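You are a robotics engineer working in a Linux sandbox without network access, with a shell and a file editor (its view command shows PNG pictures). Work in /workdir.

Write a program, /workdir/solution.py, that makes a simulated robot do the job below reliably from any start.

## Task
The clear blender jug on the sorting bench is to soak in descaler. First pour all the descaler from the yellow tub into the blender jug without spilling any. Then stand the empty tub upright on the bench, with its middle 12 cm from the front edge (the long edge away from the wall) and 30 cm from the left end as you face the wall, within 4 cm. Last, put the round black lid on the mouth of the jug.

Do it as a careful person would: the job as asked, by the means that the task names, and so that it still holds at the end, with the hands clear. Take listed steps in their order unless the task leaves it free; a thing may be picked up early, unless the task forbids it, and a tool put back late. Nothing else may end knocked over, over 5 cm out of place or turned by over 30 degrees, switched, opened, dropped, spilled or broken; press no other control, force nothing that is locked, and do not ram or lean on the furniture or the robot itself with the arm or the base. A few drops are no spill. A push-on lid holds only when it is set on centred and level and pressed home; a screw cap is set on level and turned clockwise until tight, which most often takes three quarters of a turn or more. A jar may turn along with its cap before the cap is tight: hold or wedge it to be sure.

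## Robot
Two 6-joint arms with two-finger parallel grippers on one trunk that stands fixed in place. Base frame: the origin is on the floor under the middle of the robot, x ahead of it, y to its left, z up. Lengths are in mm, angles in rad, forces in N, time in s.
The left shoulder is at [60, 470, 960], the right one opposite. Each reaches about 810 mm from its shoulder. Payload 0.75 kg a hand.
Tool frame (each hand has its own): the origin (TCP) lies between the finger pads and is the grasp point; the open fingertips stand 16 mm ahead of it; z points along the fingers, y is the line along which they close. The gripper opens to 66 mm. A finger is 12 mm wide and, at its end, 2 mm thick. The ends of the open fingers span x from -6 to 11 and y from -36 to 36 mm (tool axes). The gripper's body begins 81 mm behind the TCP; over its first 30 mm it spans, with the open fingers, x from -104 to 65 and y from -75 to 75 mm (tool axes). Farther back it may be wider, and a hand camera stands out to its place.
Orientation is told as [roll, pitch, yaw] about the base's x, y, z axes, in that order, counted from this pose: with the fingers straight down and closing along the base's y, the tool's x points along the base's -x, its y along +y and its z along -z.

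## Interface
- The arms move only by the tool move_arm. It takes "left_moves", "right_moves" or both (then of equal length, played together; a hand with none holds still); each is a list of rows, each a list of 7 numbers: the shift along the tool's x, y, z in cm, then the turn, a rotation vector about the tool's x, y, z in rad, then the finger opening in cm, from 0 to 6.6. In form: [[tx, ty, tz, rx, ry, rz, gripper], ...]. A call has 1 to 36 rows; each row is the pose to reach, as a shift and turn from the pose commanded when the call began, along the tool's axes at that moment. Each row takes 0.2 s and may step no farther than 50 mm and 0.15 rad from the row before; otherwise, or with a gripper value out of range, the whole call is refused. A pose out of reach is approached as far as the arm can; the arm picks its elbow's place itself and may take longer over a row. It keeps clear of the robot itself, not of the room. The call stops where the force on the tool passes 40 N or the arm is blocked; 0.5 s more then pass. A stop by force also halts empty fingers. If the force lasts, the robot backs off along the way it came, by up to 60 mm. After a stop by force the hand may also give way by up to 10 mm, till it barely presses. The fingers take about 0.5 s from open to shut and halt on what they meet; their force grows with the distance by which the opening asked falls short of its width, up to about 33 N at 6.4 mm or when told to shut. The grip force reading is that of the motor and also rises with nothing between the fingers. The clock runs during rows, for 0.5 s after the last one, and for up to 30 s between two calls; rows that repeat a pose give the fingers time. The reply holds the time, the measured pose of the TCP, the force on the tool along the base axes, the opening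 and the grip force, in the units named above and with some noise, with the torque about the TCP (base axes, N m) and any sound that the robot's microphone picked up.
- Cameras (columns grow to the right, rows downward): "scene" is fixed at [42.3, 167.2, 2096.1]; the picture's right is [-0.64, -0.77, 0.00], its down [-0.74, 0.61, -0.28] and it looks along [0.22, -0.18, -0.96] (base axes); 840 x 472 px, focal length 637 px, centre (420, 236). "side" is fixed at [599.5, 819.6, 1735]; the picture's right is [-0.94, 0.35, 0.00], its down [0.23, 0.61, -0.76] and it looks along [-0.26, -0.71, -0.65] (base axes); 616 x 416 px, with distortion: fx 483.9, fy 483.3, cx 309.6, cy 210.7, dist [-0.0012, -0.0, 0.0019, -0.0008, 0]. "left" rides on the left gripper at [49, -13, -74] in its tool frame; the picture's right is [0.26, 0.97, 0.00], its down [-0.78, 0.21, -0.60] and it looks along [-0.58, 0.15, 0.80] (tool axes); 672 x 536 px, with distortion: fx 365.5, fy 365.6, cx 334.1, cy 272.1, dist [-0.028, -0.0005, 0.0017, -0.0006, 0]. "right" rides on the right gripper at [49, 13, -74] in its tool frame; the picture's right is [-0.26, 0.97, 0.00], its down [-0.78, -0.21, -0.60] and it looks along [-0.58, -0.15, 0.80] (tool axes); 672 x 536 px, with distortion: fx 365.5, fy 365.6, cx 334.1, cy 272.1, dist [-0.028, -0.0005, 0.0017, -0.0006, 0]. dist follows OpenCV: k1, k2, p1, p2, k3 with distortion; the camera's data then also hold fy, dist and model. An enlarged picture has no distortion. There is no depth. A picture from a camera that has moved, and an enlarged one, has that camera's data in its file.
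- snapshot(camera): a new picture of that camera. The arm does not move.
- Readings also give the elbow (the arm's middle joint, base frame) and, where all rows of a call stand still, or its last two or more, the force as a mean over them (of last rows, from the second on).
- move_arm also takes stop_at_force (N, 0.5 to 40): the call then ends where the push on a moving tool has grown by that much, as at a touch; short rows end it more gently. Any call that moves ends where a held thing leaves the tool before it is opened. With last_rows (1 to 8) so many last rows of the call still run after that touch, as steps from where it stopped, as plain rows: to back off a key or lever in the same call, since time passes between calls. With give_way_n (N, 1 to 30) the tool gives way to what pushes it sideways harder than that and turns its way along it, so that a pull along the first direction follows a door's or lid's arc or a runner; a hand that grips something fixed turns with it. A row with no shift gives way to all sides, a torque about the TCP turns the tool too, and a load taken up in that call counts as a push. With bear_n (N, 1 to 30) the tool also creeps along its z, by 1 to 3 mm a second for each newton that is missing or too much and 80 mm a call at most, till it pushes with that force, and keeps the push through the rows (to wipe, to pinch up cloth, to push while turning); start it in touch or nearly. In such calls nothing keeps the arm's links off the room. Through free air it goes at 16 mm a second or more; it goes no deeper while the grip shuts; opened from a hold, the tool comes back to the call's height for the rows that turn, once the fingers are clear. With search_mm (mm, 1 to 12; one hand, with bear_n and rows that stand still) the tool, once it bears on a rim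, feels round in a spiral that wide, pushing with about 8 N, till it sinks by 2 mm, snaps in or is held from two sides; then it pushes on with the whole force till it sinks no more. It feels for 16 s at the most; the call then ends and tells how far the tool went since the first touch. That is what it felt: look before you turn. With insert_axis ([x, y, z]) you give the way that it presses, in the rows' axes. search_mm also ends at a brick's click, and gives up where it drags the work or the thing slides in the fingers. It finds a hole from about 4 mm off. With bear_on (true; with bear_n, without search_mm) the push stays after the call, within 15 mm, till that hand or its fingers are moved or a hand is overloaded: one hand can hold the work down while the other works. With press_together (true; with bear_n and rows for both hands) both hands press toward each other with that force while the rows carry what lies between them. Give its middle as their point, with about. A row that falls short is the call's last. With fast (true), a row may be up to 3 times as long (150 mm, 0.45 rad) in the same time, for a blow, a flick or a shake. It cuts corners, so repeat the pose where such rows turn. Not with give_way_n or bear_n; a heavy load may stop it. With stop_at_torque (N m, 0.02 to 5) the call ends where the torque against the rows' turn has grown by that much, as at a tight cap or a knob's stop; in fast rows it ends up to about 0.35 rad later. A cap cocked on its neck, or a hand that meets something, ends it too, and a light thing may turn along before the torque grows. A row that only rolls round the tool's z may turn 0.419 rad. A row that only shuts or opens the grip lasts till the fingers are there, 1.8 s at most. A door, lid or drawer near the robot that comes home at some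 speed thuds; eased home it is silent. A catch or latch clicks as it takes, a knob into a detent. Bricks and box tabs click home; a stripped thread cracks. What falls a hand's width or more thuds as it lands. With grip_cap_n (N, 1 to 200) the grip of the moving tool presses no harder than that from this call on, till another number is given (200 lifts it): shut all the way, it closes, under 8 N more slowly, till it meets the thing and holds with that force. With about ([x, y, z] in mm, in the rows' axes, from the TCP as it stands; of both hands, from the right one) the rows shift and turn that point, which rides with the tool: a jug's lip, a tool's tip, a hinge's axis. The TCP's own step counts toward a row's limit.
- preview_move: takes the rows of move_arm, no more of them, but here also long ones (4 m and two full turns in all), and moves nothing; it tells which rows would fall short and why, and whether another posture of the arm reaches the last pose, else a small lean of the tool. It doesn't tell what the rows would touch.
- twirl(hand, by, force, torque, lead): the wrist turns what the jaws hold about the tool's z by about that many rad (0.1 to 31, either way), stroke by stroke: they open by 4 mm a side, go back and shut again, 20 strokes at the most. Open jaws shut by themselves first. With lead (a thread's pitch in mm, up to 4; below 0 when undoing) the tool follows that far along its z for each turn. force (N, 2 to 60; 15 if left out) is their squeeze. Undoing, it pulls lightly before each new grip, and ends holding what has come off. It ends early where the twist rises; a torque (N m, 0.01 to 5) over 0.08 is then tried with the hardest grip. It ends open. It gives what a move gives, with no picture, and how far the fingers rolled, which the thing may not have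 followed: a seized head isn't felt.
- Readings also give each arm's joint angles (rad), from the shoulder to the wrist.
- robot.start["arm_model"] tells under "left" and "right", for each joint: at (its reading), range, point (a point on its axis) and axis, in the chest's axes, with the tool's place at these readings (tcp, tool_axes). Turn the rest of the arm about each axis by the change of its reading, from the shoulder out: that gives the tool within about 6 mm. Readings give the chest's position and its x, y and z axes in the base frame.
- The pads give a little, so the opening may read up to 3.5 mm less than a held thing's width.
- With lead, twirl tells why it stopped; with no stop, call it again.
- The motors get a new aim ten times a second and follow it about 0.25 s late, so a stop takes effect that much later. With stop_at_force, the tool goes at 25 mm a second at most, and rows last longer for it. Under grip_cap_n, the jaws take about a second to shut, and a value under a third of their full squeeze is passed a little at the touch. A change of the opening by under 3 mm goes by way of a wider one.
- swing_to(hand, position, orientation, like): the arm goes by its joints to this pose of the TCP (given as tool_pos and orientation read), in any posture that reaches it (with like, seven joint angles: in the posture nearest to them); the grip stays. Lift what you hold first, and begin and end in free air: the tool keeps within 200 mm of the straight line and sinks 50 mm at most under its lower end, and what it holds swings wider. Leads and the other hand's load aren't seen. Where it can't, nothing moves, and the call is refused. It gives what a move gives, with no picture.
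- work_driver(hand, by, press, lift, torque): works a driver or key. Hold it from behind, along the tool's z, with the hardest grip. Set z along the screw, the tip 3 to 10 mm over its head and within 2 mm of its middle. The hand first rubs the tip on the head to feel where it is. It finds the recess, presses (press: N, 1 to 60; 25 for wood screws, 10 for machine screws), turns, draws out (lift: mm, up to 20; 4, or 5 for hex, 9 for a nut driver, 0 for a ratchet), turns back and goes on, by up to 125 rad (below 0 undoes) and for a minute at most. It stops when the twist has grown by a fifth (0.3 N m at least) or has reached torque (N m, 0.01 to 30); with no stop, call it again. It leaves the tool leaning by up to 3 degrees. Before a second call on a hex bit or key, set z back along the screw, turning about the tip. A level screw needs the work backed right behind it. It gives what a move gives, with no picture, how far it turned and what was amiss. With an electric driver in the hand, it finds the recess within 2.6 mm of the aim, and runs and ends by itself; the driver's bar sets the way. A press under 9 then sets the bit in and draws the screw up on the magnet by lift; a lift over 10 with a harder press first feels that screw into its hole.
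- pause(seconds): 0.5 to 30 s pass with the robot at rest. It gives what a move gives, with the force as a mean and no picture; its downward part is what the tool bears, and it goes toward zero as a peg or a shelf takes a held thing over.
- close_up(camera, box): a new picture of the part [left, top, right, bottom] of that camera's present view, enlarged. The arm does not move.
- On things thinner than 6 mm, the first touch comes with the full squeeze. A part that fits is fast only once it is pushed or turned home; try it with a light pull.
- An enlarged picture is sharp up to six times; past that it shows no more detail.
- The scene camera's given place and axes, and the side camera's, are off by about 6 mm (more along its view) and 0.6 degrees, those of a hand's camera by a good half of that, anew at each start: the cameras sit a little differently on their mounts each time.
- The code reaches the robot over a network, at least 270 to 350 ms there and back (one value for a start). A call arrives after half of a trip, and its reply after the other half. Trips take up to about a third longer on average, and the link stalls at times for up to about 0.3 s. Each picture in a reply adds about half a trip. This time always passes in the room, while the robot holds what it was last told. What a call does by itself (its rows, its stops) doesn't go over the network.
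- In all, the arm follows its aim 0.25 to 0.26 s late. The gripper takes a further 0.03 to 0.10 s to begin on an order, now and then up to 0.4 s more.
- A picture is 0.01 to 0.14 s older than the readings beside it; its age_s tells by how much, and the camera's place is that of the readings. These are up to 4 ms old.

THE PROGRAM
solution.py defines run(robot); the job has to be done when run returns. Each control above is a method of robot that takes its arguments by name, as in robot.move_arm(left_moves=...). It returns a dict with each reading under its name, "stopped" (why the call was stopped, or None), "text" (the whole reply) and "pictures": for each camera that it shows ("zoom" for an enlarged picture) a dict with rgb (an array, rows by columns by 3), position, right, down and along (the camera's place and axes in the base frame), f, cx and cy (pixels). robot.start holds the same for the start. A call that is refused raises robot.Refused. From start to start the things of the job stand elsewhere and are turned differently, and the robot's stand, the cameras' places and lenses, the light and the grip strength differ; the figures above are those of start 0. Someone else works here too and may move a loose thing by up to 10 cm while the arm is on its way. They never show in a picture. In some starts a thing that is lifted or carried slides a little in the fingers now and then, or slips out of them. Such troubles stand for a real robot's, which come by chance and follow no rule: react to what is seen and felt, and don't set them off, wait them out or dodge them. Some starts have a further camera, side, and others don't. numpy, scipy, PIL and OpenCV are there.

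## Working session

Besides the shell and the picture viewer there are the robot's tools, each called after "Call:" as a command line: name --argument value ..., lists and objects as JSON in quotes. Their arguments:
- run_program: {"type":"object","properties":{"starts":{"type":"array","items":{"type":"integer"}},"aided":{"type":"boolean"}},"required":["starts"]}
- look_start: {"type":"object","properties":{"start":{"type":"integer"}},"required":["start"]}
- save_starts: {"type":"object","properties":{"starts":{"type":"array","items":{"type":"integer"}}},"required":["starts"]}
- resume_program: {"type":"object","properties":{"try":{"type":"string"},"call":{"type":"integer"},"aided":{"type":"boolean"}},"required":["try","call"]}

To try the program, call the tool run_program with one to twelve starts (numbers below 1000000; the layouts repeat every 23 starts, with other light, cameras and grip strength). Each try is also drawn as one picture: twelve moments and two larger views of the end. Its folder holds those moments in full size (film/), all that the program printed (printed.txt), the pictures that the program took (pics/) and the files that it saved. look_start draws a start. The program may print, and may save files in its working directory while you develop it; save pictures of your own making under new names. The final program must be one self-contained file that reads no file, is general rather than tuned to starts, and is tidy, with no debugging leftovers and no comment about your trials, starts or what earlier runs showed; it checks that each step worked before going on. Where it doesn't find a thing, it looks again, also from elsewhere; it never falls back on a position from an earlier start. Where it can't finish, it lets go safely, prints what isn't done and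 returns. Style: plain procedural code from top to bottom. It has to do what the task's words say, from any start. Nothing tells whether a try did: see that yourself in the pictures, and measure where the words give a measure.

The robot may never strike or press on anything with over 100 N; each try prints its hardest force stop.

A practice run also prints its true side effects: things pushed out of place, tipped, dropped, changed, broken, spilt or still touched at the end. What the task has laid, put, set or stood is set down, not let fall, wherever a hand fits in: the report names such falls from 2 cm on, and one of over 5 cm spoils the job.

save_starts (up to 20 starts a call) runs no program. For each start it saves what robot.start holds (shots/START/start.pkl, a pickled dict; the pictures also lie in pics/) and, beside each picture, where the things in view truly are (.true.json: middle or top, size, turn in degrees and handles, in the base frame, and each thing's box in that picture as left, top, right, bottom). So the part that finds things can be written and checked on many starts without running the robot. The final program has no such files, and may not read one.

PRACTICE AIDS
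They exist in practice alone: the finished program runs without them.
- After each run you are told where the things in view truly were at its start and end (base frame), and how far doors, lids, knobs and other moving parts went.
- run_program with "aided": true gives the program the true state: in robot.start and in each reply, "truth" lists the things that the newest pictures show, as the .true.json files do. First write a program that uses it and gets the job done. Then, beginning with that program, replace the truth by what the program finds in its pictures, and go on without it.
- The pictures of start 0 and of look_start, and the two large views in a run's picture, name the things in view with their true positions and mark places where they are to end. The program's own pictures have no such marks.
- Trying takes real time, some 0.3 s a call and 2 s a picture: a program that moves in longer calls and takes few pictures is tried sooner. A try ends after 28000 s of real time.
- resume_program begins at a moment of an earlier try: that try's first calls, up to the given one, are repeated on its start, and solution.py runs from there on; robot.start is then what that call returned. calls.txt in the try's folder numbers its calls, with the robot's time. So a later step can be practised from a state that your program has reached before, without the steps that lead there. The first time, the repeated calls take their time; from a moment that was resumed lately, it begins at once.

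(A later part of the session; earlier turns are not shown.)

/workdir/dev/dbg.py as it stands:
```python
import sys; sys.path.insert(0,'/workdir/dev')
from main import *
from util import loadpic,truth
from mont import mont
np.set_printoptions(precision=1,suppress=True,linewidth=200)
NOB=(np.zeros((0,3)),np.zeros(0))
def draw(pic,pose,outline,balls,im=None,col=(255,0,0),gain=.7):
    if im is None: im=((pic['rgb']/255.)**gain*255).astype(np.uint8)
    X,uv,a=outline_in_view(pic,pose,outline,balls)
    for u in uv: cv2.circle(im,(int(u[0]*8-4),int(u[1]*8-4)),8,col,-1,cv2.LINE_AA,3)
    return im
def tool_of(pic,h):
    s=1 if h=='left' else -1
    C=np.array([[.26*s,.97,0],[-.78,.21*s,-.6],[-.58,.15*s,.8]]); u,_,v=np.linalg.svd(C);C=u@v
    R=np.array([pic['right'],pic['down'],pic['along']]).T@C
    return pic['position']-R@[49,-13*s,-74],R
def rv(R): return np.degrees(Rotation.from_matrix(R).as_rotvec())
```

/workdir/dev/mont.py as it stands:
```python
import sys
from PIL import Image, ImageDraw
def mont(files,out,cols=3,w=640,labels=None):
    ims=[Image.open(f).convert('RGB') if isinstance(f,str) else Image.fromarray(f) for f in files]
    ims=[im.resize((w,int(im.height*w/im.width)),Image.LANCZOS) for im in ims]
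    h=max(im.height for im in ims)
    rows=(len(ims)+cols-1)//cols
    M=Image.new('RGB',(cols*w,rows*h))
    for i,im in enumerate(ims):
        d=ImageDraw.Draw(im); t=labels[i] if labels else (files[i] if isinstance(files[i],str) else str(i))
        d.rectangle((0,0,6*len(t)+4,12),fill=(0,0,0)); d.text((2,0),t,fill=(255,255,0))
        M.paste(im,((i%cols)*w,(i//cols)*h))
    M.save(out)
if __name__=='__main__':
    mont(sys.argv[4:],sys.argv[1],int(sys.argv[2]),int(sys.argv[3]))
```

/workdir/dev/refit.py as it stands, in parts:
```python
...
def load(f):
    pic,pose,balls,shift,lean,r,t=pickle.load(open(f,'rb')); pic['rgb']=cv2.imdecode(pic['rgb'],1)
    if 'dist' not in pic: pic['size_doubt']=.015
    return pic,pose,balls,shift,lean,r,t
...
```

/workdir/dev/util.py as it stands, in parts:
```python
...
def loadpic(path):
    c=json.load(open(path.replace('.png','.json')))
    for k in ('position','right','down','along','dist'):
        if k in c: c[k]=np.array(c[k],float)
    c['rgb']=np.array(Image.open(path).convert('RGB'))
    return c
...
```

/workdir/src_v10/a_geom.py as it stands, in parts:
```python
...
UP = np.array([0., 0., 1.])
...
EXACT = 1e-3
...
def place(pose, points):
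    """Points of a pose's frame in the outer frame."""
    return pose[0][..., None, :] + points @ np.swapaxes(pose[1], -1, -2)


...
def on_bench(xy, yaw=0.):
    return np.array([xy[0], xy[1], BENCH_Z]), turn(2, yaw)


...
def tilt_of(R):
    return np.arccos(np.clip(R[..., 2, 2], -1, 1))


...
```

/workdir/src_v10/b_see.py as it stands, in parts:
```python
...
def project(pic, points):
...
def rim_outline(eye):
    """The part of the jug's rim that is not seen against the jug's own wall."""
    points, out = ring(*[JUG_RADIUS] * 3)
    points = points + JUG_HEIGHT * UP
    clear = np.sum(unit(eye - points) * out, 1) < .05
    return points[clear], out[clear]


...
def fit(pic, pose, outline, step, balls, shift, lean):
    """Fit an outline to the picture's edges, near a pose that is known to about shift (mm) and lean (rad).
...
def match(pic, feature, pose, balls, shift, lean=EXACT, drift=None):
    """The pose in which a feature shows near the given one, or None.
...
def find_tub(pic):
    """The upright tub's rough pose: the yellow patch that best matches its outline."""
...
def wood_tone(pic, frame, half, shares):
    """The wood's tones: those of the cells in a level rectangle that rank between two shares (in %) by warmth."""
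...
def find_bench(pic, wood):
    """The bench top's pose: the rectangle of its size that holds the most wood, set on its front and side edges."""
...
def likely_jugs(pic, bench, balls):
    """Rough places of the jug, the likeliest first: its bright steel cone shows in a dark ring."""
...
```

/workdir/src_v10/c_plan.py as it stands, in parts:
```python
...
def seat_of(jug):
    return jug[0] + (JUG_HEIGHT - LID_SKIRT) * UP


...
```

Call:
run_program --starts '[125,136,137,138,139,140,141,142,143,144,145,146]'

```text
start 125: the program ran to its end; ended at 458 s after 205 calls; force stops 0; side effects: none; picture: runs/053_start125/film.png
truly, at the start (base frame, mm): flat cell tub middle [441.0, -111.0, 900.0], turned 178.0 degrees; blender jug middle [356.0, 86.0, 963.0], turned 14.0 degrees; sorting bench top [480.0, -220.0, 860.0], turned -90.0 degrees; blender lid middle [656.0, -115.0, 879.0], turned -178.0 degrees; scrap scale tare button middle [307.0, -450.0, 924.0], slid to -0.0 (shut 0.0, open 2.0); scrap scale middle [411.0, -390.0, 990.0], turned -90.0 degrees
truly, at the end (base frame, mm): flat cell tub middle [349.0, -151.0, 900.0], turned 130.0 degrees; blender jug middle [356.0, 86.0, 963.0], turned 14.0 degrees; sorting bench top [480.0, -220.0, 860.0], turned -90.0 degrees; blender lid middle [334.0, 82.0, 1072.0], turned -119.0 degrees; scrap scale tare button middle [307.0, -450.0, 924.0], slid to -0.0 (shut 0.0, open 2.0); scrap scale middle [411.0, -390.0, 990.0], turned -90.0 degrees
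truly, parts that move: scrap scale tare button slides from 0 (shut) to 2 (open) mm: -0 at the start, -0 to -0 on the way, -0 at the end; breaker board desk switch turns from 0 (shut) to 44 (open) degrees: 44 at the start, 44 to 44 on the way, 44 at the end; breaker board main switch turns from 0 (shut) to 44 (open) degrees: 44 at the start, 44 to 44 on the way, 44 at the end; workshop light wall switch turns from 0 (shut) to 44 (open) degrees: 44 at the start, 44 to 44 on the way, 44 at the end; breaker board till switch turns from 0 (shut) to 44 (open) degrees: 44 at the start, 44 to 44 on the way, 44 at the end; breaker board test switch turns from 0 (shut) to 44 (open) degrees: 44 at the start, 44 to 44 on the way, 44 at the end; breaker board video switch turns from 0 (shut) to 44 (open) degrees: 44 at the start, 44 to 44 on the way, 44 at the end; breaker board motors switch turns from 0 (shut) to 44 (open) degrees: 44 at the start, 44 to 44 on the way, 44 at the end

start 136: the program ran to its end; ended at 456 s after 209 calls; force stops 0; side effects: none; picture: runs/053_start136/film.png
truly, at the start (base frame, mm): flat cell tub middle [401.0, -173.0, 900.0], turned -90.0 degrees; blender jug middle [370.0, 74.0, 963.0], turned -83.0 degrees; sorting bench top [530.0, -220.0, 860.0], turned -90.0 degrees; blender lid middle [676.0, -197.0, 879.0], turned -1.0 degrees; scrap scale tare button middle [328.0, -450.0, 924.0], slid to -0.0 (shut 0.0, open 2.0); scrap scale middle [432.0, -390.0, 990.0], turned -90.0 degrees; breaker board till switch middle [696.0, -355.0, 1235.0], turned to 44.0 degrees (shut 0.0, open 44.0); breaker board test switch middle [696.0, -305.0, 1235.0], turned to 44.0 degrees (shut 0.0, open 44.0)
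truly, at the end (base frame, mm): flat cell tub middle [394.0, -148.0, 900.0], turned -60.0 degrees; blender jug middle [370.0, 74.0, 963.0], turned -83.0 degrees; sorting bench top [530.0, -220.0, 860.0], turned -90.0 degrees; blender lid middle [367.0, 98.0, 1072.0], turned 108.0 degrees; scrap scale tare button middle [328.0, -450.0, 924.0], slid to -0.0 (shut 0.0, open 2.0); scrap scale middle [432.0, -390.0, 990.0], turned -90.0 degrees; breaker board till switch middle [696.0, -355.0, 1235.0], turned to 44.0 degrees (shut 0.0, open 44.0); breaker board test switch middle [696.0, -305.0, 1235.0], turned to 44.0 degrees (shut 0.0, open 44.0)
truly, parts that move: scrap scale tare button slides from 0 (shut) to 2 (open) mm: -0 at the start, -0 to -0 on the way, -0 at the end; breaker board till switch turns from 0 (shut) to 44 (open) degrees: 44 at the start, 44 to 44 on the way, 44 at the end; breaker board test switch turns from 0 (shut) to 44 (open) degrees: 44 at the start, 44 to 44 on the way, 44 at the end; breaker board desk switch turns from 0 (shut) to 44 (open) degrees: 44 at the start, 44 to 44 on the way, 44 at the end; breaker board main switch turns from 0 (shut) to 44 (open) degrees: 44 at the start, 44 to 44 on the way, 44 at the end; breaker board video switch turns from 0 (shut) to 44 (open) degrees: 44 at the start, 44 to 44 on the way, 44 at the end; breaker board motors switch turns from 0 (shut) to 44 (open) degrees: 44 at the start, 44 to 44 on the way, 44 at the end

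start 137: the program ran to its end; ended at 470 s after 228 calls; force stops 0; side effects: none; picture: runs/053_start137/film.png
truly, at the start (base frame, mm): flat cell tub middle [387.0, -112.0, 900.0], turned -78.0 degrees; blender jug middle [310.0, 117.0, 963.0], turned -61.0 degrees; sorting bench top [480.0, -170.0, 860.0], turned -90.0 degrees; blender lid middle [603.0, 10.0, 879.0], turned 157.0 degrees; scrap scale tare button middle [272.0, -400.0, 924.0], slid to -0.0 (shut 0.0, open 2.0); scrap scale middle [376.0, -340.0, 990.0], turned -90.0 degrees; breaker board till switch middle [646.0, -305.0, 1235.0], turned to 44.0 degrees (shut 0.0, open 44.0); breaker board test switch middle [646.0, -255.0, 1235.0], turned to 44.0 degrees (shut 0.0, open 44.0); workshop light wall switch middle [714.0, -500.0, 1245.0], turned to 44.0 degrees (shut 0.0, open 44.0); breaker board motors switch middle [646.0, -205.0, 1235.0], turned to 44.0 degrees (shut 0.0, open 44.0)
truly, at the end (base frame, mm): flat cell tub middle [340.0, -95.0, 900.0], turned -40.0 degrees; blender jug middle [310.0, 117.0, 963.0], turned -61.0 degrees; sorting bench top [480.0, -170.0, 860.0], turned -90.0 degrees; blender lid middle [297.0, 141.0, 1072.0], turned 115.0 degrees; scrap scale tare button middle [272.0, -400.0, 924.0], slid to -0.0 (shut 0.0, open 2.0); scrap scale middle [376.0, -340.0, 990.0], turned -90.0 degrees; breaker board till switch middle [646.0, -305.0, 1235.0], turned to 44.0 degrees (shut 0.0, open 44.0); breaker board test switch middle [646.0, -255.0, 1235.0], turned to 44.0 degrees (shut 0.0, open 44.0); workshop light wall switch middle [714.0, -500.0, 1245.0], turned to 44.0 degrees (shut 0.0, open 44.0); breaker board motors switch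 middle [646.0, -205.0, 1235.0], turned to 44.0 degrees (shut 0.0, open 44.0)
truly, parts that move: scrap scale tare button slides from 0 (shut) to 2 (open) mm: -0 at the start, -0 to -0 on the way, -0 at the end; breaker board till switch turns from 0 (shut) to 44 (open) degrees: 44 at the start, 44 to 44 on the way, 44 at the end; breaker board test switch turns from 0 (shut) to 44 (open) degrees: 44 at the start, 44 to 44 on the way, 44 at the end; workshop light wall switch turns from 0 (shut) to 44 (open) degrees: 44 at the start, 44 to 44 on the way, 44 at the end; breaker board motors switch turns from 0 (shut) to 44 (open) degrees: 44 at the start, 44 to 44 on the way, 44 at the end; breaker board desk switch turns from 0 (shut) to 44 (open) degrees: 44 at the start, 44 to 44 on the way, 44 at the end; breaker board video switch turns from 0 (shut) to 44 (open) degrees: 44 at the start, 44 to 44 on the way, 44 at the end; breaker board main switch turns from 0 (shut) to 44 (open) degrees: 44 at the start, 44 to 44 on the way, 44 at the end
Trouble: the left arm stopped: stopped in row 2 (left hand): the held thing left the tool; the commanded pose is now the measured one.

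start 138: the program ran to its end; ended at 352 s after 155 calls; force stops 0; side effects: none; picture: runs/053_start138/film.png
truly, at the start (base frame, mm): flat cell tub middle [383.0, -68.0, 900.0], turned -4.0 degrees; blender jug middle [341.0, 164.0, 963.0], turned -47.0 degrees; sorting bench top [480.0, -120.0, 860.0], turned -90.0 degrees; blender lid middle [646.0, 76.0, 879.0], turned -120.0 degrees; scrap scale tare button middle [239.0, -350.0, 924.0], slid to -0.0 (shut 0.0, open 2.0); scrap scale middle [343.0, -290.0, 990.0], turned -90.0 degrees; breaker board till switch middle [646.0, -255.0, 1235.0], turned to 44.0 degrees (shut 0.0, open 44.0); workshop light wall switch middle [714.0, -450.0, 1245.0], turned to 44.0 degrees (shut 0.0, open 44.0); ball bearing middle [503.0, 214.0, 864.0], turned -6.0 degrees; breaker board test switch middle [646.0, -205.0, 1235.0], turned to 44.0 degrees (shut 0.0, open 44.0)
truly, at the end (base frame, mm): flat cell tub middle [348.0, -40.0, 900.0], turned 11.0 degrees; blender jug middle [341.0, 164.0, 963.0], turned -47.0 degrees; sorting bench top [480.0, -120.0, 860.0], turned -90.0 degrees; blender lid middle [324.0, 181.0, 1072.0], turned -28.0 degrees; scrap scale tare button middle [239.0, -350.0, 924.0], slid to -0.0 (shut 0.0, open 2.0); scrap scale middle [343.0, -290.0, 990.0], turned -90.0 degrees; breaker board till switch middle [646.0, -255.0, 1235.0], turned to 44.0 degrees (shut 0.0, open 44.0); workshop light wall switch middle [714.0, -450.0, 1245.0], turned to 44.0 degrees (shut 0.0, open 44.0); ball bearing middle [503.0, 214.0, 864.0], turned -6.0 degrees; breaker board test switch middle [646.0, -205.0, 1235.0], turned to 44.0 degrees (shut 0.0, open 44.0)
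truly, parts that move: scrap scale tare button slides from 0 (shut) to 2 (open) mm: -0 at the start, -0 to -0 on the way, -0 at the end; breaker board till switch turns from 0 (shut) to 44 (open) degrees: 44 at the start, 44 to 44 on the way, 44 at the end; workshop light wall switch turns from 0 (shut) to 44 (open) degrees: 44 at the start, 44 to 44 on the way, 44 at the end; breaker board test switch turns from 0 (shut) to 44 (open) degrees: 44 at the start, 44 to 44 on the way, 44 at the end; breaker board main switch turns from 0 (shut) to 44 (open) degrees: 44 at the start, 44 to 44 on the way, 44 at the end; breaker board desk switch turns from 0 (shut) to 44 (open) degrees: 44 at the start, 44 to 44 on the way, 44 at the end; breaker board video switch turns from 0 (shut) to 44 (open) degrees: 44 at the start, 44 to 44 on the way, 44 at the end; breaker board motors switch turns from 0 (shut) to 44 (open) degrees: 44 at the start, 44 to 44 on the way, 44 at the end

start 139: the program ran to its end; ended at 423 s after 207 calls; force stops 0; side effects: none; picture: runs/053_start139/film.png
truly, at the start (base frame, mm): flat cell tub middle [336.0, -175.0, 900.0], turned 11.0 degrees; blender jug middle [340.0, 50.0, 963.0], turned -158.0 degrees; sorting bench top [480.0, -220.0, 860.0], turned -90.0 degrees; blender lid middle [631.0, -14.0, 879.0], turned -91.0 degrees; scrap scale tare button middle [294.0, -450.0, 924.0], slid to -0.0 (shut 0.0, open 2.0); scrap scale middle [398.0, -390.0, 990.0], turned -90.0 degrees; breaker board motors switch middle [646.0, -255.0, 1235.0], turned to 44.0 degrees (shut 0.0, open 44.0); breaker board video switch middle [646.0, -205.0, 1235.0], turned to 44.0 degrees (shut 0.0, open 44.0)
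truly, at the end (base frame, mm): flat cell tub middle [367.0, -158.0, 900.0], turned -148.0 degrees; blender jug middle [340.0, 50.0, 963.0], turned -158.0 degrees; sorting bench top [480.0, -220.0, 860.0], turned -90.0 degrees; blender lid middle [363.0, 57.0, 1072.0], turned -119.0 degrees; scrap scale tare button middle [294.0, -450.0, 924.0], slid to -0.0 (shut 0.0, open 2.0); scrap scale middle [398.0, -390.0, 990.0], turned -90.0 degrees; breaker board motors switch middle [646.0, -255.0, 1235.0], turned to 44.0 degrees (shut 0.0, open 44.0); breaker board video switch middle [646.0, -205.0, 1235.0], turned to 44.0 degrees (shut 0.0, open 44.0)
truly, parts that move: scrap scale tare button slides from 0 (shut) to 2 (open) mm: -0 at the start, -0 to -0 on the way, -0 at the end; breaker board motors switch turns from 0 (shut) to 44 (open) degrees: 44 at the start, 44 to 44 on the way, 44 at the end; breaker board video switch turns from 0 (shut) to 44 (open) degrees: 44 at the start, 44 to 44 on the way, 44 at the end; breaker board desk switch turns from 0 (shut) to 44 (open) degrees: 44 at the start, 44 to 44 on the way, 44 at the end; breaker board main switch turns from 0 (shut) to 44 (open) degrees: 44 at the start, 44 to 44 on the way, 44 at the end; breaker board test switch turns from 0 (shut) to 44 (open) degrees: 44 at the start, 44 to 44 on the way, 44 at the end; breaker board till switch turns from 0 (shut) to 44 (open) degrees: 44 at the start, 44 to 44 on the way, 44 at the end

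start 140: the program ran to its end; ended at 417 s after 207 calls; force stops 0; side effects: none; picture: runs/053_start140/film.png
truly, at the start (base frame, mm): flat cell tub middle [476.0, -200.0, 900.0], turned 0.0 degrees; blender jug middle [449.0, -4.0, 963.0], turned -56.0 degrees; sorting bench top [530.0, -270.0, 860.0], turned -90.0 degrees; blender lid middle [653.0, -109.0, 879.0], turned 173.0 degrees; scrap scale tare button middle [327.0, -500.0, 924.0], slid to -0.0 (shut 0.0, open 2.0); scrap scale middle [431.0, -440.0, 990.0], turned -90.0 degrees; breaker board till switch middle [696.0, -405.0, 1235.0], turned to 44.0 degrees (shut 0.0, open 44.0); breaker board test switch middle [696.0, -355.0, 1235.0], turned to 44.0 degrees (shut 0.0, open 44.0); breaker board motors switch middle [696.0, -305.0, 1235.0], turned to 44.0 degrees (shut 0.0, open 44.0)
truly, at the end (base frame, mm): flat cell tub middle [402.0, -200.0, 900.0], turned 20.0 degrees; blender jug middle [449.0, -4.0, 963.0], turned -56.0 degrees; sorting bench top [530.0, -270.0, 860.0], turned -90.0 degrees; blender lid middle [435.0, 18.0, 1072.0], turned -157.0 degrees; scrap scale tare button middle [327.0, -500.0, 924.0], slid to -0.0 (shut 0.0, open 2.0); scrap scale middle [431.0, -440.0, 990.0], turned -90.0 degrees; breaker board till switch middle [696.0, -405.0, 1235.0], turned to 44.0 degrees (shut 0.0, open 44.0); breaker board test switch middle [696.0, -355.0, 1235.0], turned to 44.0 degrees (shut 0.0, open 44.0); breaker board motors switch middle [696.0, -305.0, 1235.0], turned to 44.0 degrees (shut 0.0, open 44.0)
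truly, parts that move: scrap scale tare button slides from 0 (shut) to 2 (open) mm: -0 at the start, -0 to -0 on the way, -0 at the end; breaker board till switch turns from 0 (shut) to 44 (open) degrees: 44 at the start, 44 to 44 on the way, 44 at the end; breaker board test switch turns from 0 (shut) to 44 (open) degrees: 44 at the start, 44 to 44 on the way, 44 at the end; breaker board motors switch turns from 0 (shut) to 44 (open) degrees: 44 at the start, 44 to 44 on the way, 44 at the end; breaker board desk switch turns from 0 (shut) to 44 (open) degrees: 44 at the start, 44 to 44 on the way, 44 at the end; breaker board video switch turns from 0 (shut) to 44 (open) degrees: 44 at the start, 44 to 44 on the way, 44 at the end; breaker board main switch turns from 0 (shut) to 44 (open) degrees: 44 at the start, 44 to 44 on the way, 44 at the end

start 141: the program ran to its end; ended at 508 s after 245 calls; force stops 0; side effects: spilled 11 ml or g; spilled 11 ml, and the words allow no drop; something was spilt; picture: runs/053_start141/film.png
truly, at the start (base frame, mm): flat cell tub middle [543.0, -93.0, 900.0], turned 0.0 degrees; blender jug middle [415.0, 78.0, 963.0], turned -1.0 degrees; sorting bench top [707.0, -28.0, 860.0], turned -45.0 degrees; blender lid middle [715.0, 197.0, 879.0], turned -158.0 degrees; ball bearing middle [482.0, 219.0, 864.0], turned 39.0 degrees
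truly, at the end (base frame, mm): flat cell tub middle [552.0, -69.0, 900.0], turned -21.0 degrees; blender jug middle [414.0, 78.0, 963.0], turned 0.0 degrees; sorting bench top [707.0, -28.0, 860.0], turned -45.0 degrees; blender lid middle [394.0, 68.0, 1080.0], turned 106.0 degrees; ball bearing middle [482.0, 219.0, 864.0], turned 39.0 degrees
truly, parts that move: scrap scale tare button slides from 0 (shut) to 2 (open) mm: -0 at the start, -0 to -0 on the way, -0 at the end; breaker board main switch turns from 0 (shut) to 44 (open) degrees: 44 at the start, 44 to 44 on the way, 44 at the end; breaker board desk switch turns from 0 (shut) to 44 (open) degrees: 44 at the start, 44 to 44 on the way, 44 at the end; breaker board video switch turns from 0 (shut) to 44 (open) degrees: 44 at the start, 44 to 44 on the way, 44 at the end; breaker board motors switch turns from 0 (shut) to 44 (open) degrees: 44 at the start, 44 to 44 on the way, 44 at the end; breaker board test switch turns from 0 (shut) to 44 (open) degrees: 44 at the start, 44 to 44 on the way, 44 at the end; breaker board till switch turns from 0 (shut) to 44 (open) degrees: 44 at the start, 44 to 44 on the way, 44 at the end
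Trouble: the lid does not sit in the mouth of the jug.
Trouble: the cameras do not show the jug.
Trouble: the cameras do not show the jug.
Trouble: the cameras do not show the jug.
Trouble: the cameras do not show the jug.
Trouble: the cameras do not show the jug.
Trouble: the cameras do not show the jug.
Trouble: the cameras do not show the jug.
Not done: put the lid on the jug.
Not done: stand the tub on its spot.

start 142: the program ran to its end; ended at 414 s after 169 calls; force stops 0; side effects: none; picture: runs/053_start142/film.png
truly, at the start (base frame, mm): flat cell tub middle [291.0, -97.0, 900.0], turned 33.0 degrees; blender jug middle [359.0, 114.0, 963.0], turned -53.0 degrees; sorting bench top [480.0, -170.0, 860.0], turned -90.0 degrees; blender lid middle [614.0, -91.0, 879.0], turned -60.0 degrees; scrap scale tare button middle [264.0, -400.0, 924.0], slid to -0.0 (shut 0.0, open 2.0); scrap scale middle [368.0, -340.0, 990.0], turned -90.0 degrees
truly, at the end (base frame, mm): flat cell tub middle [353.0, -98.0, 900.0], turned 1.0 degrees; blender jug middle [451.0, 90.0, 963.0], turned -55.0 degrees; sorting bench top [480.0, -170.0, 860.0], turned -90.0 degrees; blender lid middle [436.0, 110.0, 1072.0], turned -4.0 degrees; scrap scale tare button middle [264.0, -400.0, 924.0], slid to -0.0 (shut 0.0, open 2.0); scrap scale middle [368.0, -340.0, 990.0], turned -90.0 degrees
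truly, parts that move: scrap scale tare button slides from 0 (shut) to 2 (open) mm: -0 at the start, -0 to -0 on the way, -0 at the end; breaker board main switch turns from 0 (shut) to 44 (open) degrees: 44 at the start, 44 to 44 on the way, 44 at the end; breaker board desk switch turns from 0 (shut) to 44 (open) degrees: 44 at the start, 44 to 44 on the way, 44 at the end
Trouble: the jug has been moved.

start 143: the program ran to its end; ended at 334 s after 162 calls; force stops 0; side effects: none; picture: runs/053_start143/film.png
truly, at the start (base frame, mm): flat cell tub middle [315.0, -145.0, 900.0], turned -86.0 degrees; blender jug middle [353.0, 59.0, 963.0], turned -64.0 degrees; sorting bench top [480.0, -220.0, 860.0], turned -90.0 degrees; blender lid middle [589.0, -127.0, 879.0], turned 148.0 degrees; scrap scale tare button middle [293.0, -450.0, 924.0], slid to -0.0 (shut 0.0, open 2.0); scrap scale middle [397.0, -390.0, 990.0], turned -90.0 degrees
truly, at the end (base frame, mm): flat cell tub middle [346.0, -152.0, 900.0], turned -69.0 degrees; blender jug middle [353.0, 59.0, 963.0], turned -65.0 degrees; sorting bench top [480.0, -220.0, 860.0], turned -90.0 degrees; blender lid middle [344.0, 81.0, 1072.0], turned -134.0 degrees; scrap scale tare button middle [293.0, -450.0, 924.0], slid to -0.0 (shut 0.0, open 2.0); scrap scale middle [397.0, -390.0, 990.0], turned -90.0 degrees
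truly, parts that move: scrap scale tare button slides from 0 (shut) to 2 (open) mm: -0 at the start, -0 to -0 on the way, -0 at the end; breaker board main switch turns from 0 (shut) to 44 (open) degrees: 44 at the start, 44 to 44 on the way, 44 at the end; breaker board desk switch turns from 0 (shut) to 44 (open) degrees: 44 at the start, 44 to 44 on the way, 44 at the end

start 144: the program ran to its end; ended at 576 s after 271 calls; force stops 0; side effects: none; picture: runs/053_start144/film.png
truly, at the start (base frame, mm): flat cell tub middle [389.0, -109.0, 900.0], turned 105.0 degrees; blender jug middle [351.0, 59.0, 963.0], turned 178.0 degrees; sorting bench top [530.0, -170.0, 860.0], turned -90.0 degrees; blender lid middle [681.0, -94.0, 879.0], turned -27.0 degrees; scrap scale tare button middle [292.0, -400.0, 924.0], slid to -0.0 (shut 0.0, open 2.0); scrap scale middle [396.0, -340.0, 990.0], turned -90.0 degrees; breaker board till switch middle [696.0, -305.0, 1235.0], turned to 44.0 degrees (shut 0.0, open 44.0)
truly, at the end (base frame, mm): flat cell tub middle [401.0, -103.0, 900.0], turned 160.0 degrees; blender jug middle [351.0, 59.0, 963.0], turned 178.0 degrees; sorting bench top [530.0, -170.0, 860.0], turned -90.0 degrees; blender lid middle [377.0, 56.0, 1072.0], turned -15.0 degrees; scrap scale tare button middle [292.0, -400.0, 924.0], slid to -0.0 (shut 0.0, open 2.0); scrap scale middle [396.0, -340.0, 990.0], turned -90.0 degrees; breaker board till switch middle [696.0, -305.0, 1235.0], turned to 44.0 degrees (shut 0.0, open 44.0)
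truly, parts that move: scrap scale tare button slides from 0 (shut) to 2 (open) mm: -0 at the start, -0 to -0 on the way, -0 at the end; breaker board till switch turns from 0 (shut) to 44 (open) degrees: 44 at the start, 44 to 44 on the way, 44 at the end; breaker board video switch turns from 0 (shut) to 44 (open) degrees: 44 at the start, 44 to 44 on the way, 44 at the end; breaker board motors switch turns from 0 (shut) to 44 (open) degrees: 44 at the start, 44 to 44 on the way, 44 at the end; breaker board desk switch turns from 0 (shut) to 44 (open) degrees: 44 at the start, 44 to 44 on the way, 44 at the end; breaker board test switch turns from 0 (shut) to 44 (open) degrees: 44 at the start, 44 to 44 on the way, 44 at the end; breaker board main switch turns from 0 (shut) to 44 (open) degrees: 44 at the start, 44 to 44 on the way, 44 at the end
Trouble: the right arm stopped: stopped in row 17 (right hand): the held thing left the tool; the commanded pose is now the measured one.
Trouble: the right arm stopped: stopped in row 6 (right hand): the held thing left the tool; the commanded pose is now the measured one.

start 145: the program ran to its end; ended at 456 s after 209 calls; force stops 0; side effects: none; picture: runs/053_start145/film.png
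truly, at the start (base frame, mm): flat cell tub middle [453.0, -203.0, 900.0], turned 87.0 degrees; blender jug middle [397.0, -4.0, 963.0], turned -48.0 degrees; sorting bench top [530.0, -270.0, 860.0], turned -90.0 degrees; blender lid middle [631.0, -189.0, 879.0], turned 52.0 degrees; scrap scale tare button middle [332.0, -500.0, 924.0], slid to -0.0 (shut 0.0, open 2.0); scrap scale middle [436.0, -440.0, 990.0], turned -90.0 degrees; breaker board till switch middle [696.0, -405.0, 1235.0], turned to 44.0 degrees (shut 0.0, open 44.0); breaker board test switch middle [696.0, -355.0, 1235.0], turned to 44.0 degrees (shut 0.0, open 44.0); breaker board motors switch middle [696.0, -305.0, 1235.0], turned to 44.0 degrees (shut 0.0, open 44.0)
truly, at the end (base frame, mm): flat cell tub middle [403.0, -198.0, 900.0], turned 111.0 degrees; blender jug middle [397.0, -4.0, 963.0], turned -48.0 degrees; sorting bench top [530.0, -270.0, 860.0], turned -90.0 degrees; blender lid middle [380.0, 15.0, 1072.0], turned 122.0 degrees; scrap scale tare button middle [332.0, -500.0, 924.0], slid to -0.0 (shut 0.0, open 2.0); scrap scale middle [436.0, -440.0, 990.0], turned -90.0 degrees; breaker board till switch middle [696.0, -405.0, 1235.0], turned to 44.0 degrees (shut 0.0, open 44.0); breaker board test switch middle [696.0, -355.0, 1235.0], turned to 44.0 degrees (shut 0.0, open 44.0); breaker board motors switch middle [696.0, -305.0, 1235.0], turned to 44.0 degrees (shut 0.0, open 44.0)
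truly, parts that move: scrap scale tare button slides from 0 (shut) to 2 (open) mm: -0 at the start, -0 to -0 on the way, -0 at the end; breaker board till switch turns from 0 (shut) to 44 (open) degrees: 44 at the start, 44 to 44 on the way, 44 at the end; breaker board test switch turns from 0 (shut) to 44 (open) degrees: 44 at the start, 44 to 44 on the way, 44 at the end; breaker board motors switch turns from 0 (shut) to 44 (open) degrees: 44 at the start, 44 to 44 on the way, 44 at the end; breaker board video switch turns from 0 (shut) to 44 (open) degrees: 44 at the start, 44 to 44 on the way, 44 at the end; breaker board desk switch turns from 0 (shut) to 44 (open) degrees: 44 at the start, 44 to 44 on the way, 44 at the end; breaker board main switch turns from 0 (shut) to 44 (open) degrees: 44 at the start, 44 to 44 on the way, 44 at the end

start 146: the program ran to its end; ended at 332 s after 154 calls; force stops 0; side effects: none; picture: runs/053_start146/film.png
truly, at the start (base frame, mm): flat cell tub middle [324.0, -166.0, 900.0], turned 118.0 degrees; blender jug middle [371.0, 39.0, 963.0], turned -20.0 degrees; sorting bench top [480.0, -220.0, 860.0], turned -90.0 degrees; blender lid middle [618.0, -50.0, 879.0], turned -94.0 degrees; scrap scale tare button middle [287.0, -450.0, 924.0], slid to -0.0 (shut 0.0, open 2.0); scrap scale middle [391.0, -390.0, 990.0], turned -90.0 degrees; breaker board till switch middle [646.0, -355.0, 1235.0], turned to 44.0 degrees (shut 0.0, open 44.0); breaker board test switch middle [646.0, -305.0, 1235.0], turned to 44.0 degrees (shut 0.0, open 44.0); breaker board motors switch middle [646.0, -255.0, 1235.0], turned to 44.0 degrees (shut 0.0, open 44.0); workshop light wall switch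 middle [714.0, -550.0, 1245.0], turned to 44.0 degrees (shut 0.0, open 44.0); breaker board video switch middle [646.0, -205.0, 1235.0], turned to 44.0 degrees (shut 0.0, open 44.0)
truly, at the end (base frame, mm): flat cell tub middle [362.0, -151.0, 900.0], turned 122.0 degrees; blender jug middle [371.0, 39.0, 963.0], turned -20.0 degrees; sorting bench top [480.0, -220.0, 860.0], turned -90.0 degrees; blender lid middle [349.0, 48.0, 1072.0], turned -84.0 degrees; scrap scale tare button middle [287.0, -450.0, 924.0], slid to -0.0 (shut 0.0, open 2.0); scrap scale middle [391.0, -390.0, 990.0], turned -90.0 degrees; breaker board till switch middle [646.0, -355.0, 1235.0], turned to 44.0 degrees (shut 0.0, open 44.0); breaker board test switch middle [646.0, -305.0, 1235.0], turned to 44.0 degrees (shut 0.0, open 44.0); breaker board motors switch middle [646.0, -255.0, 1235.0], turned to 44.0 degrees (shut 0.0, open 44.0); workshop light wall switch middle [714.0, -550.0, 1245.0], turned to 44.0 degrees (shut 0.0, open 44.0); breaker board video switch middle [646.0, -205.0, 1235.0], turned to 44.0 degrees (shut 0.0, open 44.0)
truly, parts that move: scrap scale tare button slides from 0 (shut) to 2 (open) mm: -0 at the start, -0 to -0 on the way, -0 at the end; breaker board till switch turns from 0 (shut) to 44 (open) degrees: 44 at the start, 44 to 44 on the way, 44 at the end; breaker board test switch turns from 0 (shut) to 44 (open) degrees: 44 at the start, 44 to 44 on the way, 44 at the end; breaker board motors switch turns from 0 (shut) to 44 (open) degrees: 44 at the start, 44 to 44 on the way, 44 at the end; workshop light wall switch turns from 0 (shut) to 44 (open) degrees: 44 at the start, 44 to 44 on the way, 44 at the end; breaker board video switch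 turns from 0 (shut) to 44 (open) degrees: 44 at the start, 44 to 44 on the way, 44 at the end; breaker board main switch turns from 0 (shut) to 44 (open) degrees: 44 at the start, 44 to 44 on the way, 44 at the end; breaker board desk switch turns from 0 (shut) to 44 (open) degrees: 44 at the start, 44 to 44 on the way, 44 at the end
```

```bash
cd /workdir; ls runs/053_start141/pics/*.png | xargs -n1 basename | tr '\n' ' ' | sed 's/.png//g'; echo; awk '{printf "%s:%s ", $1, substr($4,1,5)}' runs/053_start141/calls.txt | cut -c1-2200
```

```text
000_left 000_right 000_scene 000_side 001_scene 002_zoom 003_zoom 005_zoom 009_zoom 010_zoom 011_right 015_zoom 019_right 021_right 023_right 028_right 032_right 033_zoom 040_right 041_zoom 042_zoom 046_right 047_zoom 049_zoom 053_right 054_zoom 055_zoom 059_right 060_zoom 064_right 065_zoom 068_right 069_zoom 074_right 075_zoom 082_right 083_zoom 087_right 088_zoom 114_scene 115_zoom 116_scene 117_scene 118_zoom 119_zoom 123_zoom 124_zoom 125_left 128_zoom 130_left 133_left 135_left 139_left 143_left 144_zoom 149_left 150_zoom 153_left 154_zoom 155_zoom 159_zoom 166_zoom 189_scene 190_zoom 191_scene 192_zoom 193_scene 194_zoom 195_scene 196_zoom 198_left 201_right 204_scene 205_zoom 206_scene 207_zoom 208_scene 209_zoom 211_left 214_right 217_scene 218_zoom 219_scene 220_zoom 221_scene 222_zoom 224_left 227_right 229_scene 230_zoom 231_scene 232_zoom 233_scene 234_zoom 236_left 239_right 241_scene 242_zoom 243_scene 244_zoom 245_scene 246_zoom 248_left 251_right 253_scene 254_zoom 255_scene 256_zoom 257_scene 258_zoom 260_left 263_right 265_scene 266_zoom 267_scene 268_zoom 269_scene 270_zoom 272_left 275_right 
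1:snaps 2:close 3:close 4:close 5:move_ 6:move_ 7:close 8:close 9:snaps 10:move_ 11:move_ 12:close 13:move_ 14:move_ 15:snaps 16:move_ 17:snaps 18:move_ 19:snaps 20:move_ 21:move_ 22:move_ 23:snaps 24:move_ 25:move_ 26:snaps 27:close 28:move_ 29:move_ 30:move_ 31:snaps 32:close 33:close 34:move_ 35:move_ 36:snaps 37:close 38:close 39:move_ 40:move_ 41:snaps 42:close 43:close 44:move_ 45:move_ 46:snaps 47:close 48:move_ 49:move_ 50:snaps 51:close 52:move_ 53:snaps 54:close 55:move_ 56:move_ 57:pause 58:snaps 59:close 60:move_ 61:move_ 62:move_ 63:move_ 64:snaps 65:close 66:move_ 67:move_ 68:snaps 69:close 70:move_ 71:move_ 72:move_ 73:move_ 74:move_ 75:move_ 76:move_ 77:move_ 78:move_ 79:move_ 80:move_ 81:move_ 82:move_ 83:move_ 84:move_ 85:move_ 86:move_ 87:move_ 88:move_ 89:move_ 90:move_ 91:move_ 92:snaps 93:close 94:snaps 95:snaps 96:close 97:close 98:move_ 99:move_ 100:close 101:close 102:snaps 103:move_ 104:move_ 105:close 106:move_ 107:snaps 108:move_ 109:snaps 110:move_ 111:snaps 112:move_ 113:move_ 114:move_ 115:snaps 116:move_ 117:move_ 118:snaps 119:close 120:move_ 121:move_ 122:move_ 123:snaps 124:close 125:move_ 126:move_ 127:snaps 128:close 129:close 130:move_ 131:move_ 132:close 133:move_ 134:move_ 135:move_ 136:move_ 137:move_ 138:move_ 139:close 140:move_ 141:move_ 142:move_ 143:move_ 144:move_ 145:move_ 146:move_ 147:move_ 148:move_ 149:move_ 150:move_ 151:move_ 152:move_ 153:move_ 154:move_ 155:move_ 156:move_ 157:move_ 158:move_ 159:move_ 160:snaps 161:close 162:snaps 163:close 164:snaps 165:close 166:snaps 167:close 168:move_ 169:snaps 170:move_ 171:move_ 172:snaps 173:move_ 174:snaps 175:close 176:snaps 177:close 178:snaps 179:close 180:move_ 181:snaps 182:move_ 183:move_ 184:snaps 185:move_ 186:snaps 187:close 188:snaps 189:close 190:snaps 191:close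 192:move_ 193:snaps 194:move_ 195:move_ 196:snaps 197:move_ 198:snaps 199:close 200:snaps 201:close 202:snaps 203:close 204:move_ 205:snaps 206:move_ 207:move_ 208:snaps 209:move_ 210:snaps 211:close 212:snaps 213:close 214:snaps 215:close 216:move_ 217:snaps 218:move_ 219:move_ 220:snaps 221:move_ 222:snaps 223:close 224:snaps 225:close 226:snaps 227:close 228:move_ 229:snaps 230:move_ 231:move
```

View /workdir/runs/053_start141/film.png

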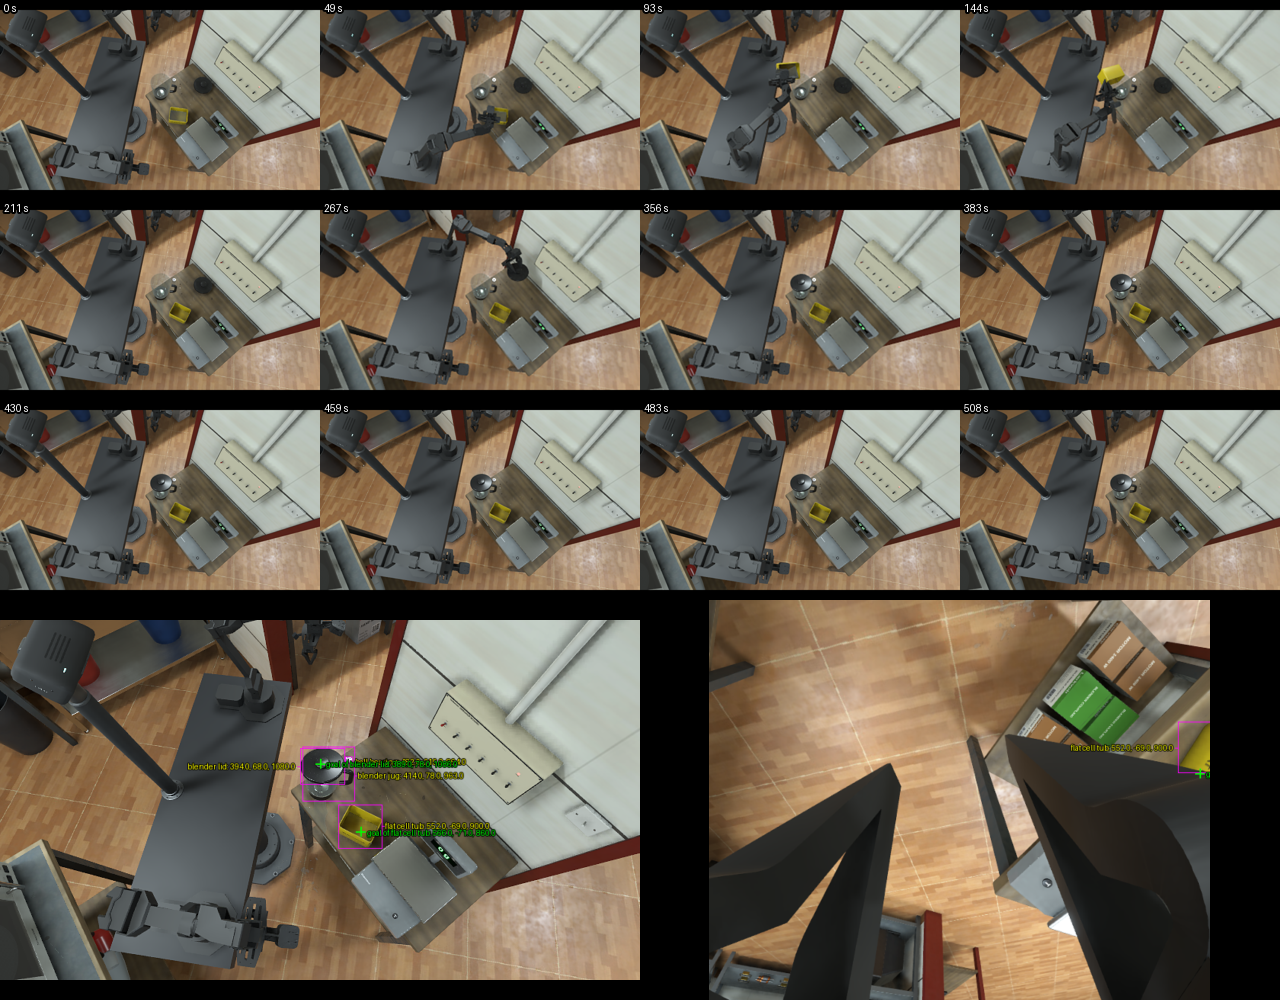

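```bash
cd /workdir/dev; cat > t49.py <<'E'
from t4 import *
from PIL import Image
np.set_printoptions(precision=1,suppress=True)
D='/workdir/runs/053_start141/pics/'
pic=loadpic(D+'001_scene.png')
tub=find_tub(pic); bench=find_bench(pic,wood_tone(pic,tub,(170,170),(50,80))); r=likely_jugs(pic,bench,NOB)[0]; print(pic['position'],tub[0],r[0])
tiles=[]
for n in ('003','009','015','042','049','055','118','123','128','150','155','190'):
    z=dict(loadpic(D+n+'_zoom.png'),size_doubt=.015)
    c,qc=fit(z,r,cone_outline,steel_step,NOB,(8,8,EXACT),EXACT)
    o=[]
    im=((z['rgb']/255.)**.9*255).astype(np.uint8)
    for w in (1,.4,1.4,2):
        m,q=fit(z,c,rim_outline,glass_step,NOB,np.array([3,3,EXACT])*w,EXACT); o.append('%.2f %s'%(q,(m[0]-c[0])[:2]))
    m=match(z,'rim',c,NOB,(3,3,EXACT))
    print(n,'cone %.2f'%qc,c[0][:2],'rim',o,'match',m and (m[0]-c[0])[:2])
    for p,col in ((c,(0,255,0)),(m,(255,0,0))):
        if p:
            for u in project(z,place(p,rim_outline(z['position']-p[0])[0]))[::8]: cv2.circle(im,(int(u[0]),int(u[1])),1,col,-1)
    tiles.append(im)
Image.fromarray(np.vstack([np.hstack([tiles[0],tiles[4]]),np.hstack([tiles[6],tiles[10]])])).save('/workdir/out/m1.png')
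E
time python3 t49.py
```

```text
[ 459.3 -455.4 2096.4] [549.6 -83.4 860. ] [394.   89.1 860. ]
003 cone 1.00 [393.3  85.3] rim ['1.00 [-0.4  2.7]', '0.99 [-0.4  2.3]', '1.00 [-0.5  2.8]', '1.00 [-0.5  2.8]'] match [-0.4  2.7]
009 cone 1.00 [393.2  85.2] rim ['1.00 [-0.4  2.8]', '1.00 [-0.3  2.3]', '1.00 [-0.4  2.9]', '1.00 [-0.5  2.9]'] match [-0.4  2.8]
015 cone 1.00 [393.2  85.3] rim ['1.00 [-0.4  2.7]', '1.00 [-0.3  2.3]', '1.00 [-0.4  2.8]', '1.00 [-0.4  2.8]'] match [-0.4  2.7]
042 cone 1.00 [393.3  85.3] rim ['1.00 [-0.4  2.9]', '1.00 [-0.4  2.4]', '1.00 [-0.5  2.9]', '1.00 [-0.5  3. ]'] match [-0.4  2.9]
049 cone 1.00 [393.2  85.3] rim ['0.69 [-0.4  2.9]', '0.69 [-0.2  2.1]', '0.67 [-0.4  3. ]', '0.65 [-0.4  3.1]'] match [-0.4  2.9]
055 cone 1.00 [393.2  85.3] rim ['0.62 [-0.1  3. ]', '0.65 [-0.  2.]', '0.64 [-0.1  3. ]', '0.65 [-0.1  3.1]'] match [-0.1  3. ]
118 cone 0.94 [393.   86.8] rim ['0.99 [-0.3  1.3]', '0.99 [-0.2  1.1]', '0.99 [-0.3  1.4]', '0.99 [-0.3  1.4]'] match [-0.3  1.3]
123 cone 0.94 [393.   86.9] rim ['1.00 [-0.2  1.2]', '1.00 [-0.2  1.1]', '1.00 [-0.2  1.3]', '1.00 [-0.2  1.3]'] match [-0.2  1.2]
128 cone 0.92 [393.   86.8] rim ['1.00 [-0.2  1.4]', '0.97 [-0.2  1.1]', '1.00 [-0.2  1.4]', '1.00 [-0.2  1.4]'] match [-0.2  1.4]
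150 cone 0.88 [393.1  86.8] rim ['0.54 [-1.   1.3]', '0.51 [-0.7  0.7]', '0.52 [-1.   1.3]', '0.55 [-1.1  1.3]'] match None
155 cone 0.93 [393.   86.8] rim ['0.40 [-0.9 -2.6]', '0.27 [0.1 0.3]', '0.25 [-0.3 -3.8]', '0.33 [ 0.4 -8.3]'] match None
190 cone 0.35 [401.   66.7] rim ['0.17 [-5.9  1.7]', '0.12 [-0.2 -0.3]', '0.48 [ 0.  14.9]', '0.53 [ 0.8 15.7]'] match None
real	0m37.129s
user	0m35.224s
sys	0m1.939s
```

View /workdir/out/m1.png

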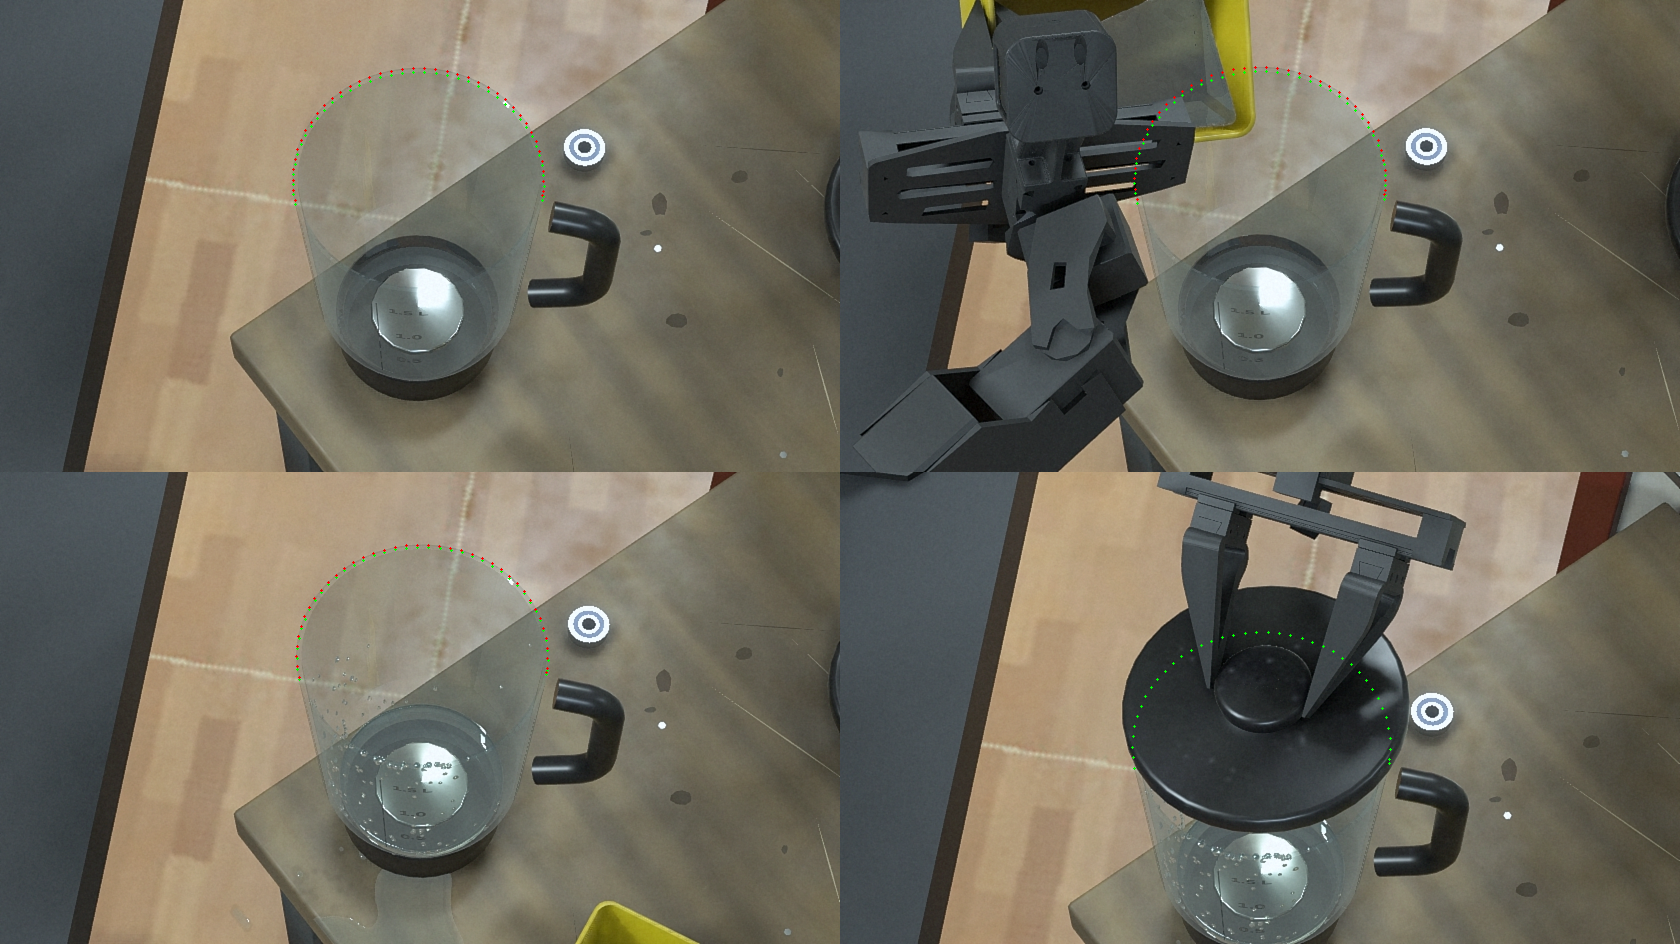

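```bash
cd /workdir; D=runs/053_start141/pics; python3 dev/mont.py out/m1.png 3 620 $D/054_zoom.png $D/060_zoom.png $D/065_zoom.png $D/069_zoom.png $D/075_zoom.png $D/154_zoom.png $D/159_zoom.png $D/166_zoom.png $D/190_zoom.png; cd dev; cat > t50.py <<'E'
from t4 import *
import json
np.set_printoptions(precision=1,suppress=True)
D='/workdir/runs/053_start141/pics/'
jug=on_bench((392.8,88))
for n in ('154','159','166','190'):
    z=dict(loadpic(D+n+'_zoom.png'),size_doubt=.004)
    for h in (0,20,40):
        p,q=fit(z,(seat_of(jug)+h*UP,np.eye(3)),lid_outline,dark_step,NOB,(12,12,EXACT),(.02,.02,EXACT)); 
        print(n,h,'%.2f'%q,p[0]-seat_of(jug),'tilt %.1f'%np.degrees(tilt_of(p[1])))
for n in ('130','133','135','139','143','149','153','019','021','023','028','032','053','059','064','068'):
    import glob
    f=glob.glob(D+n+'_*.json')[0]; c=json.load(open(f)); print(f[-14:],np.array(c['position']),np.array(c['along']).round(2).tolist())
E
python3 t50.py
```

```text
154 0 0.47 [-3.3 15.9  0. ] tilt 0.4
154 20 0.49 [-0.3  6.2 20. ] tilt 0.8
154 40 0.44 [ 3.  -3.9 40. ] tilt 1.0
159 0 0.52 [-2.   7.4  0. ] tilt 0.8
159 20 0.51 [ 2.6 -1.1 20. ] tilt 1.0
159 40 0.43 [  3.8 -13.1  40. ] tilt 1.3
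166 0 0.50 [-1.8  7.4  0. ] tilt 0.7
166 20 0.44 [ 2.2 -1.8 20. ] tilt 1.0
166 40 0.45 [  3.8 -13.   40. ] tilt 1.7
190 0 0.42 [ 3.1 -7.2  0. ] tilt 0.8
190 20 0.39 [  7.3 -25.7  20. ] tilt 0.5
190 40 0.46 [  9.8 -36.8  40. ] tilt 0.9
/130_left.json [582.  199.4 941.1] [1.0, 0.0, 0.0]
/133_left.json [607.2 194.4 924.8] [1.0, 0.0, 0.01]
/135_left.json [621.  191.4 909.4] [1.0, 0.0, 0.01]
/139_left.json [627.1 192.2 900.7] [1.0, -0.0, 0.03]
/143_left.json [627.2 191.6 930.8] [1.0, -0.01, 0.03]
/149_left.json [ 447.8  190.7 1137.3] [-0.17, -0.99, 0.03]
/153_left.json [ 404.6  161.2 1131.8] [-0.18, -0.98, 0.01]
019_right.json [ 468.3 -196.5  976.5] [0.14, 0.98, -0.15]
021_right.json [ 462.  -177.9  952.1] [0.13, 0.98, -0.15]
023_right.json [ 460.7 -164.4  939.9] [0.12, 0.98, -0.15]
028_right.json [ 461.2 -160.2  932.8] [0.13, 0.98, -0.15]
032_right.json [ 461.  -159.7  964.7] [0.13, 0.98, -0.14]
053_right.json [ 265.2  -30.3 1185.5] [-0.12, 0.87, 0.47]
059_right.json [ 270.5  -43.5 1175.2] [-0.04, 0.78, 0.63]
064_right.json [ 267.7  -34.3 1163.2] [0.0, 0.72, 0.69]
068_right.json [ 264.4  -25.4 1150. ] [0.14, 0.56, 0.82]
```

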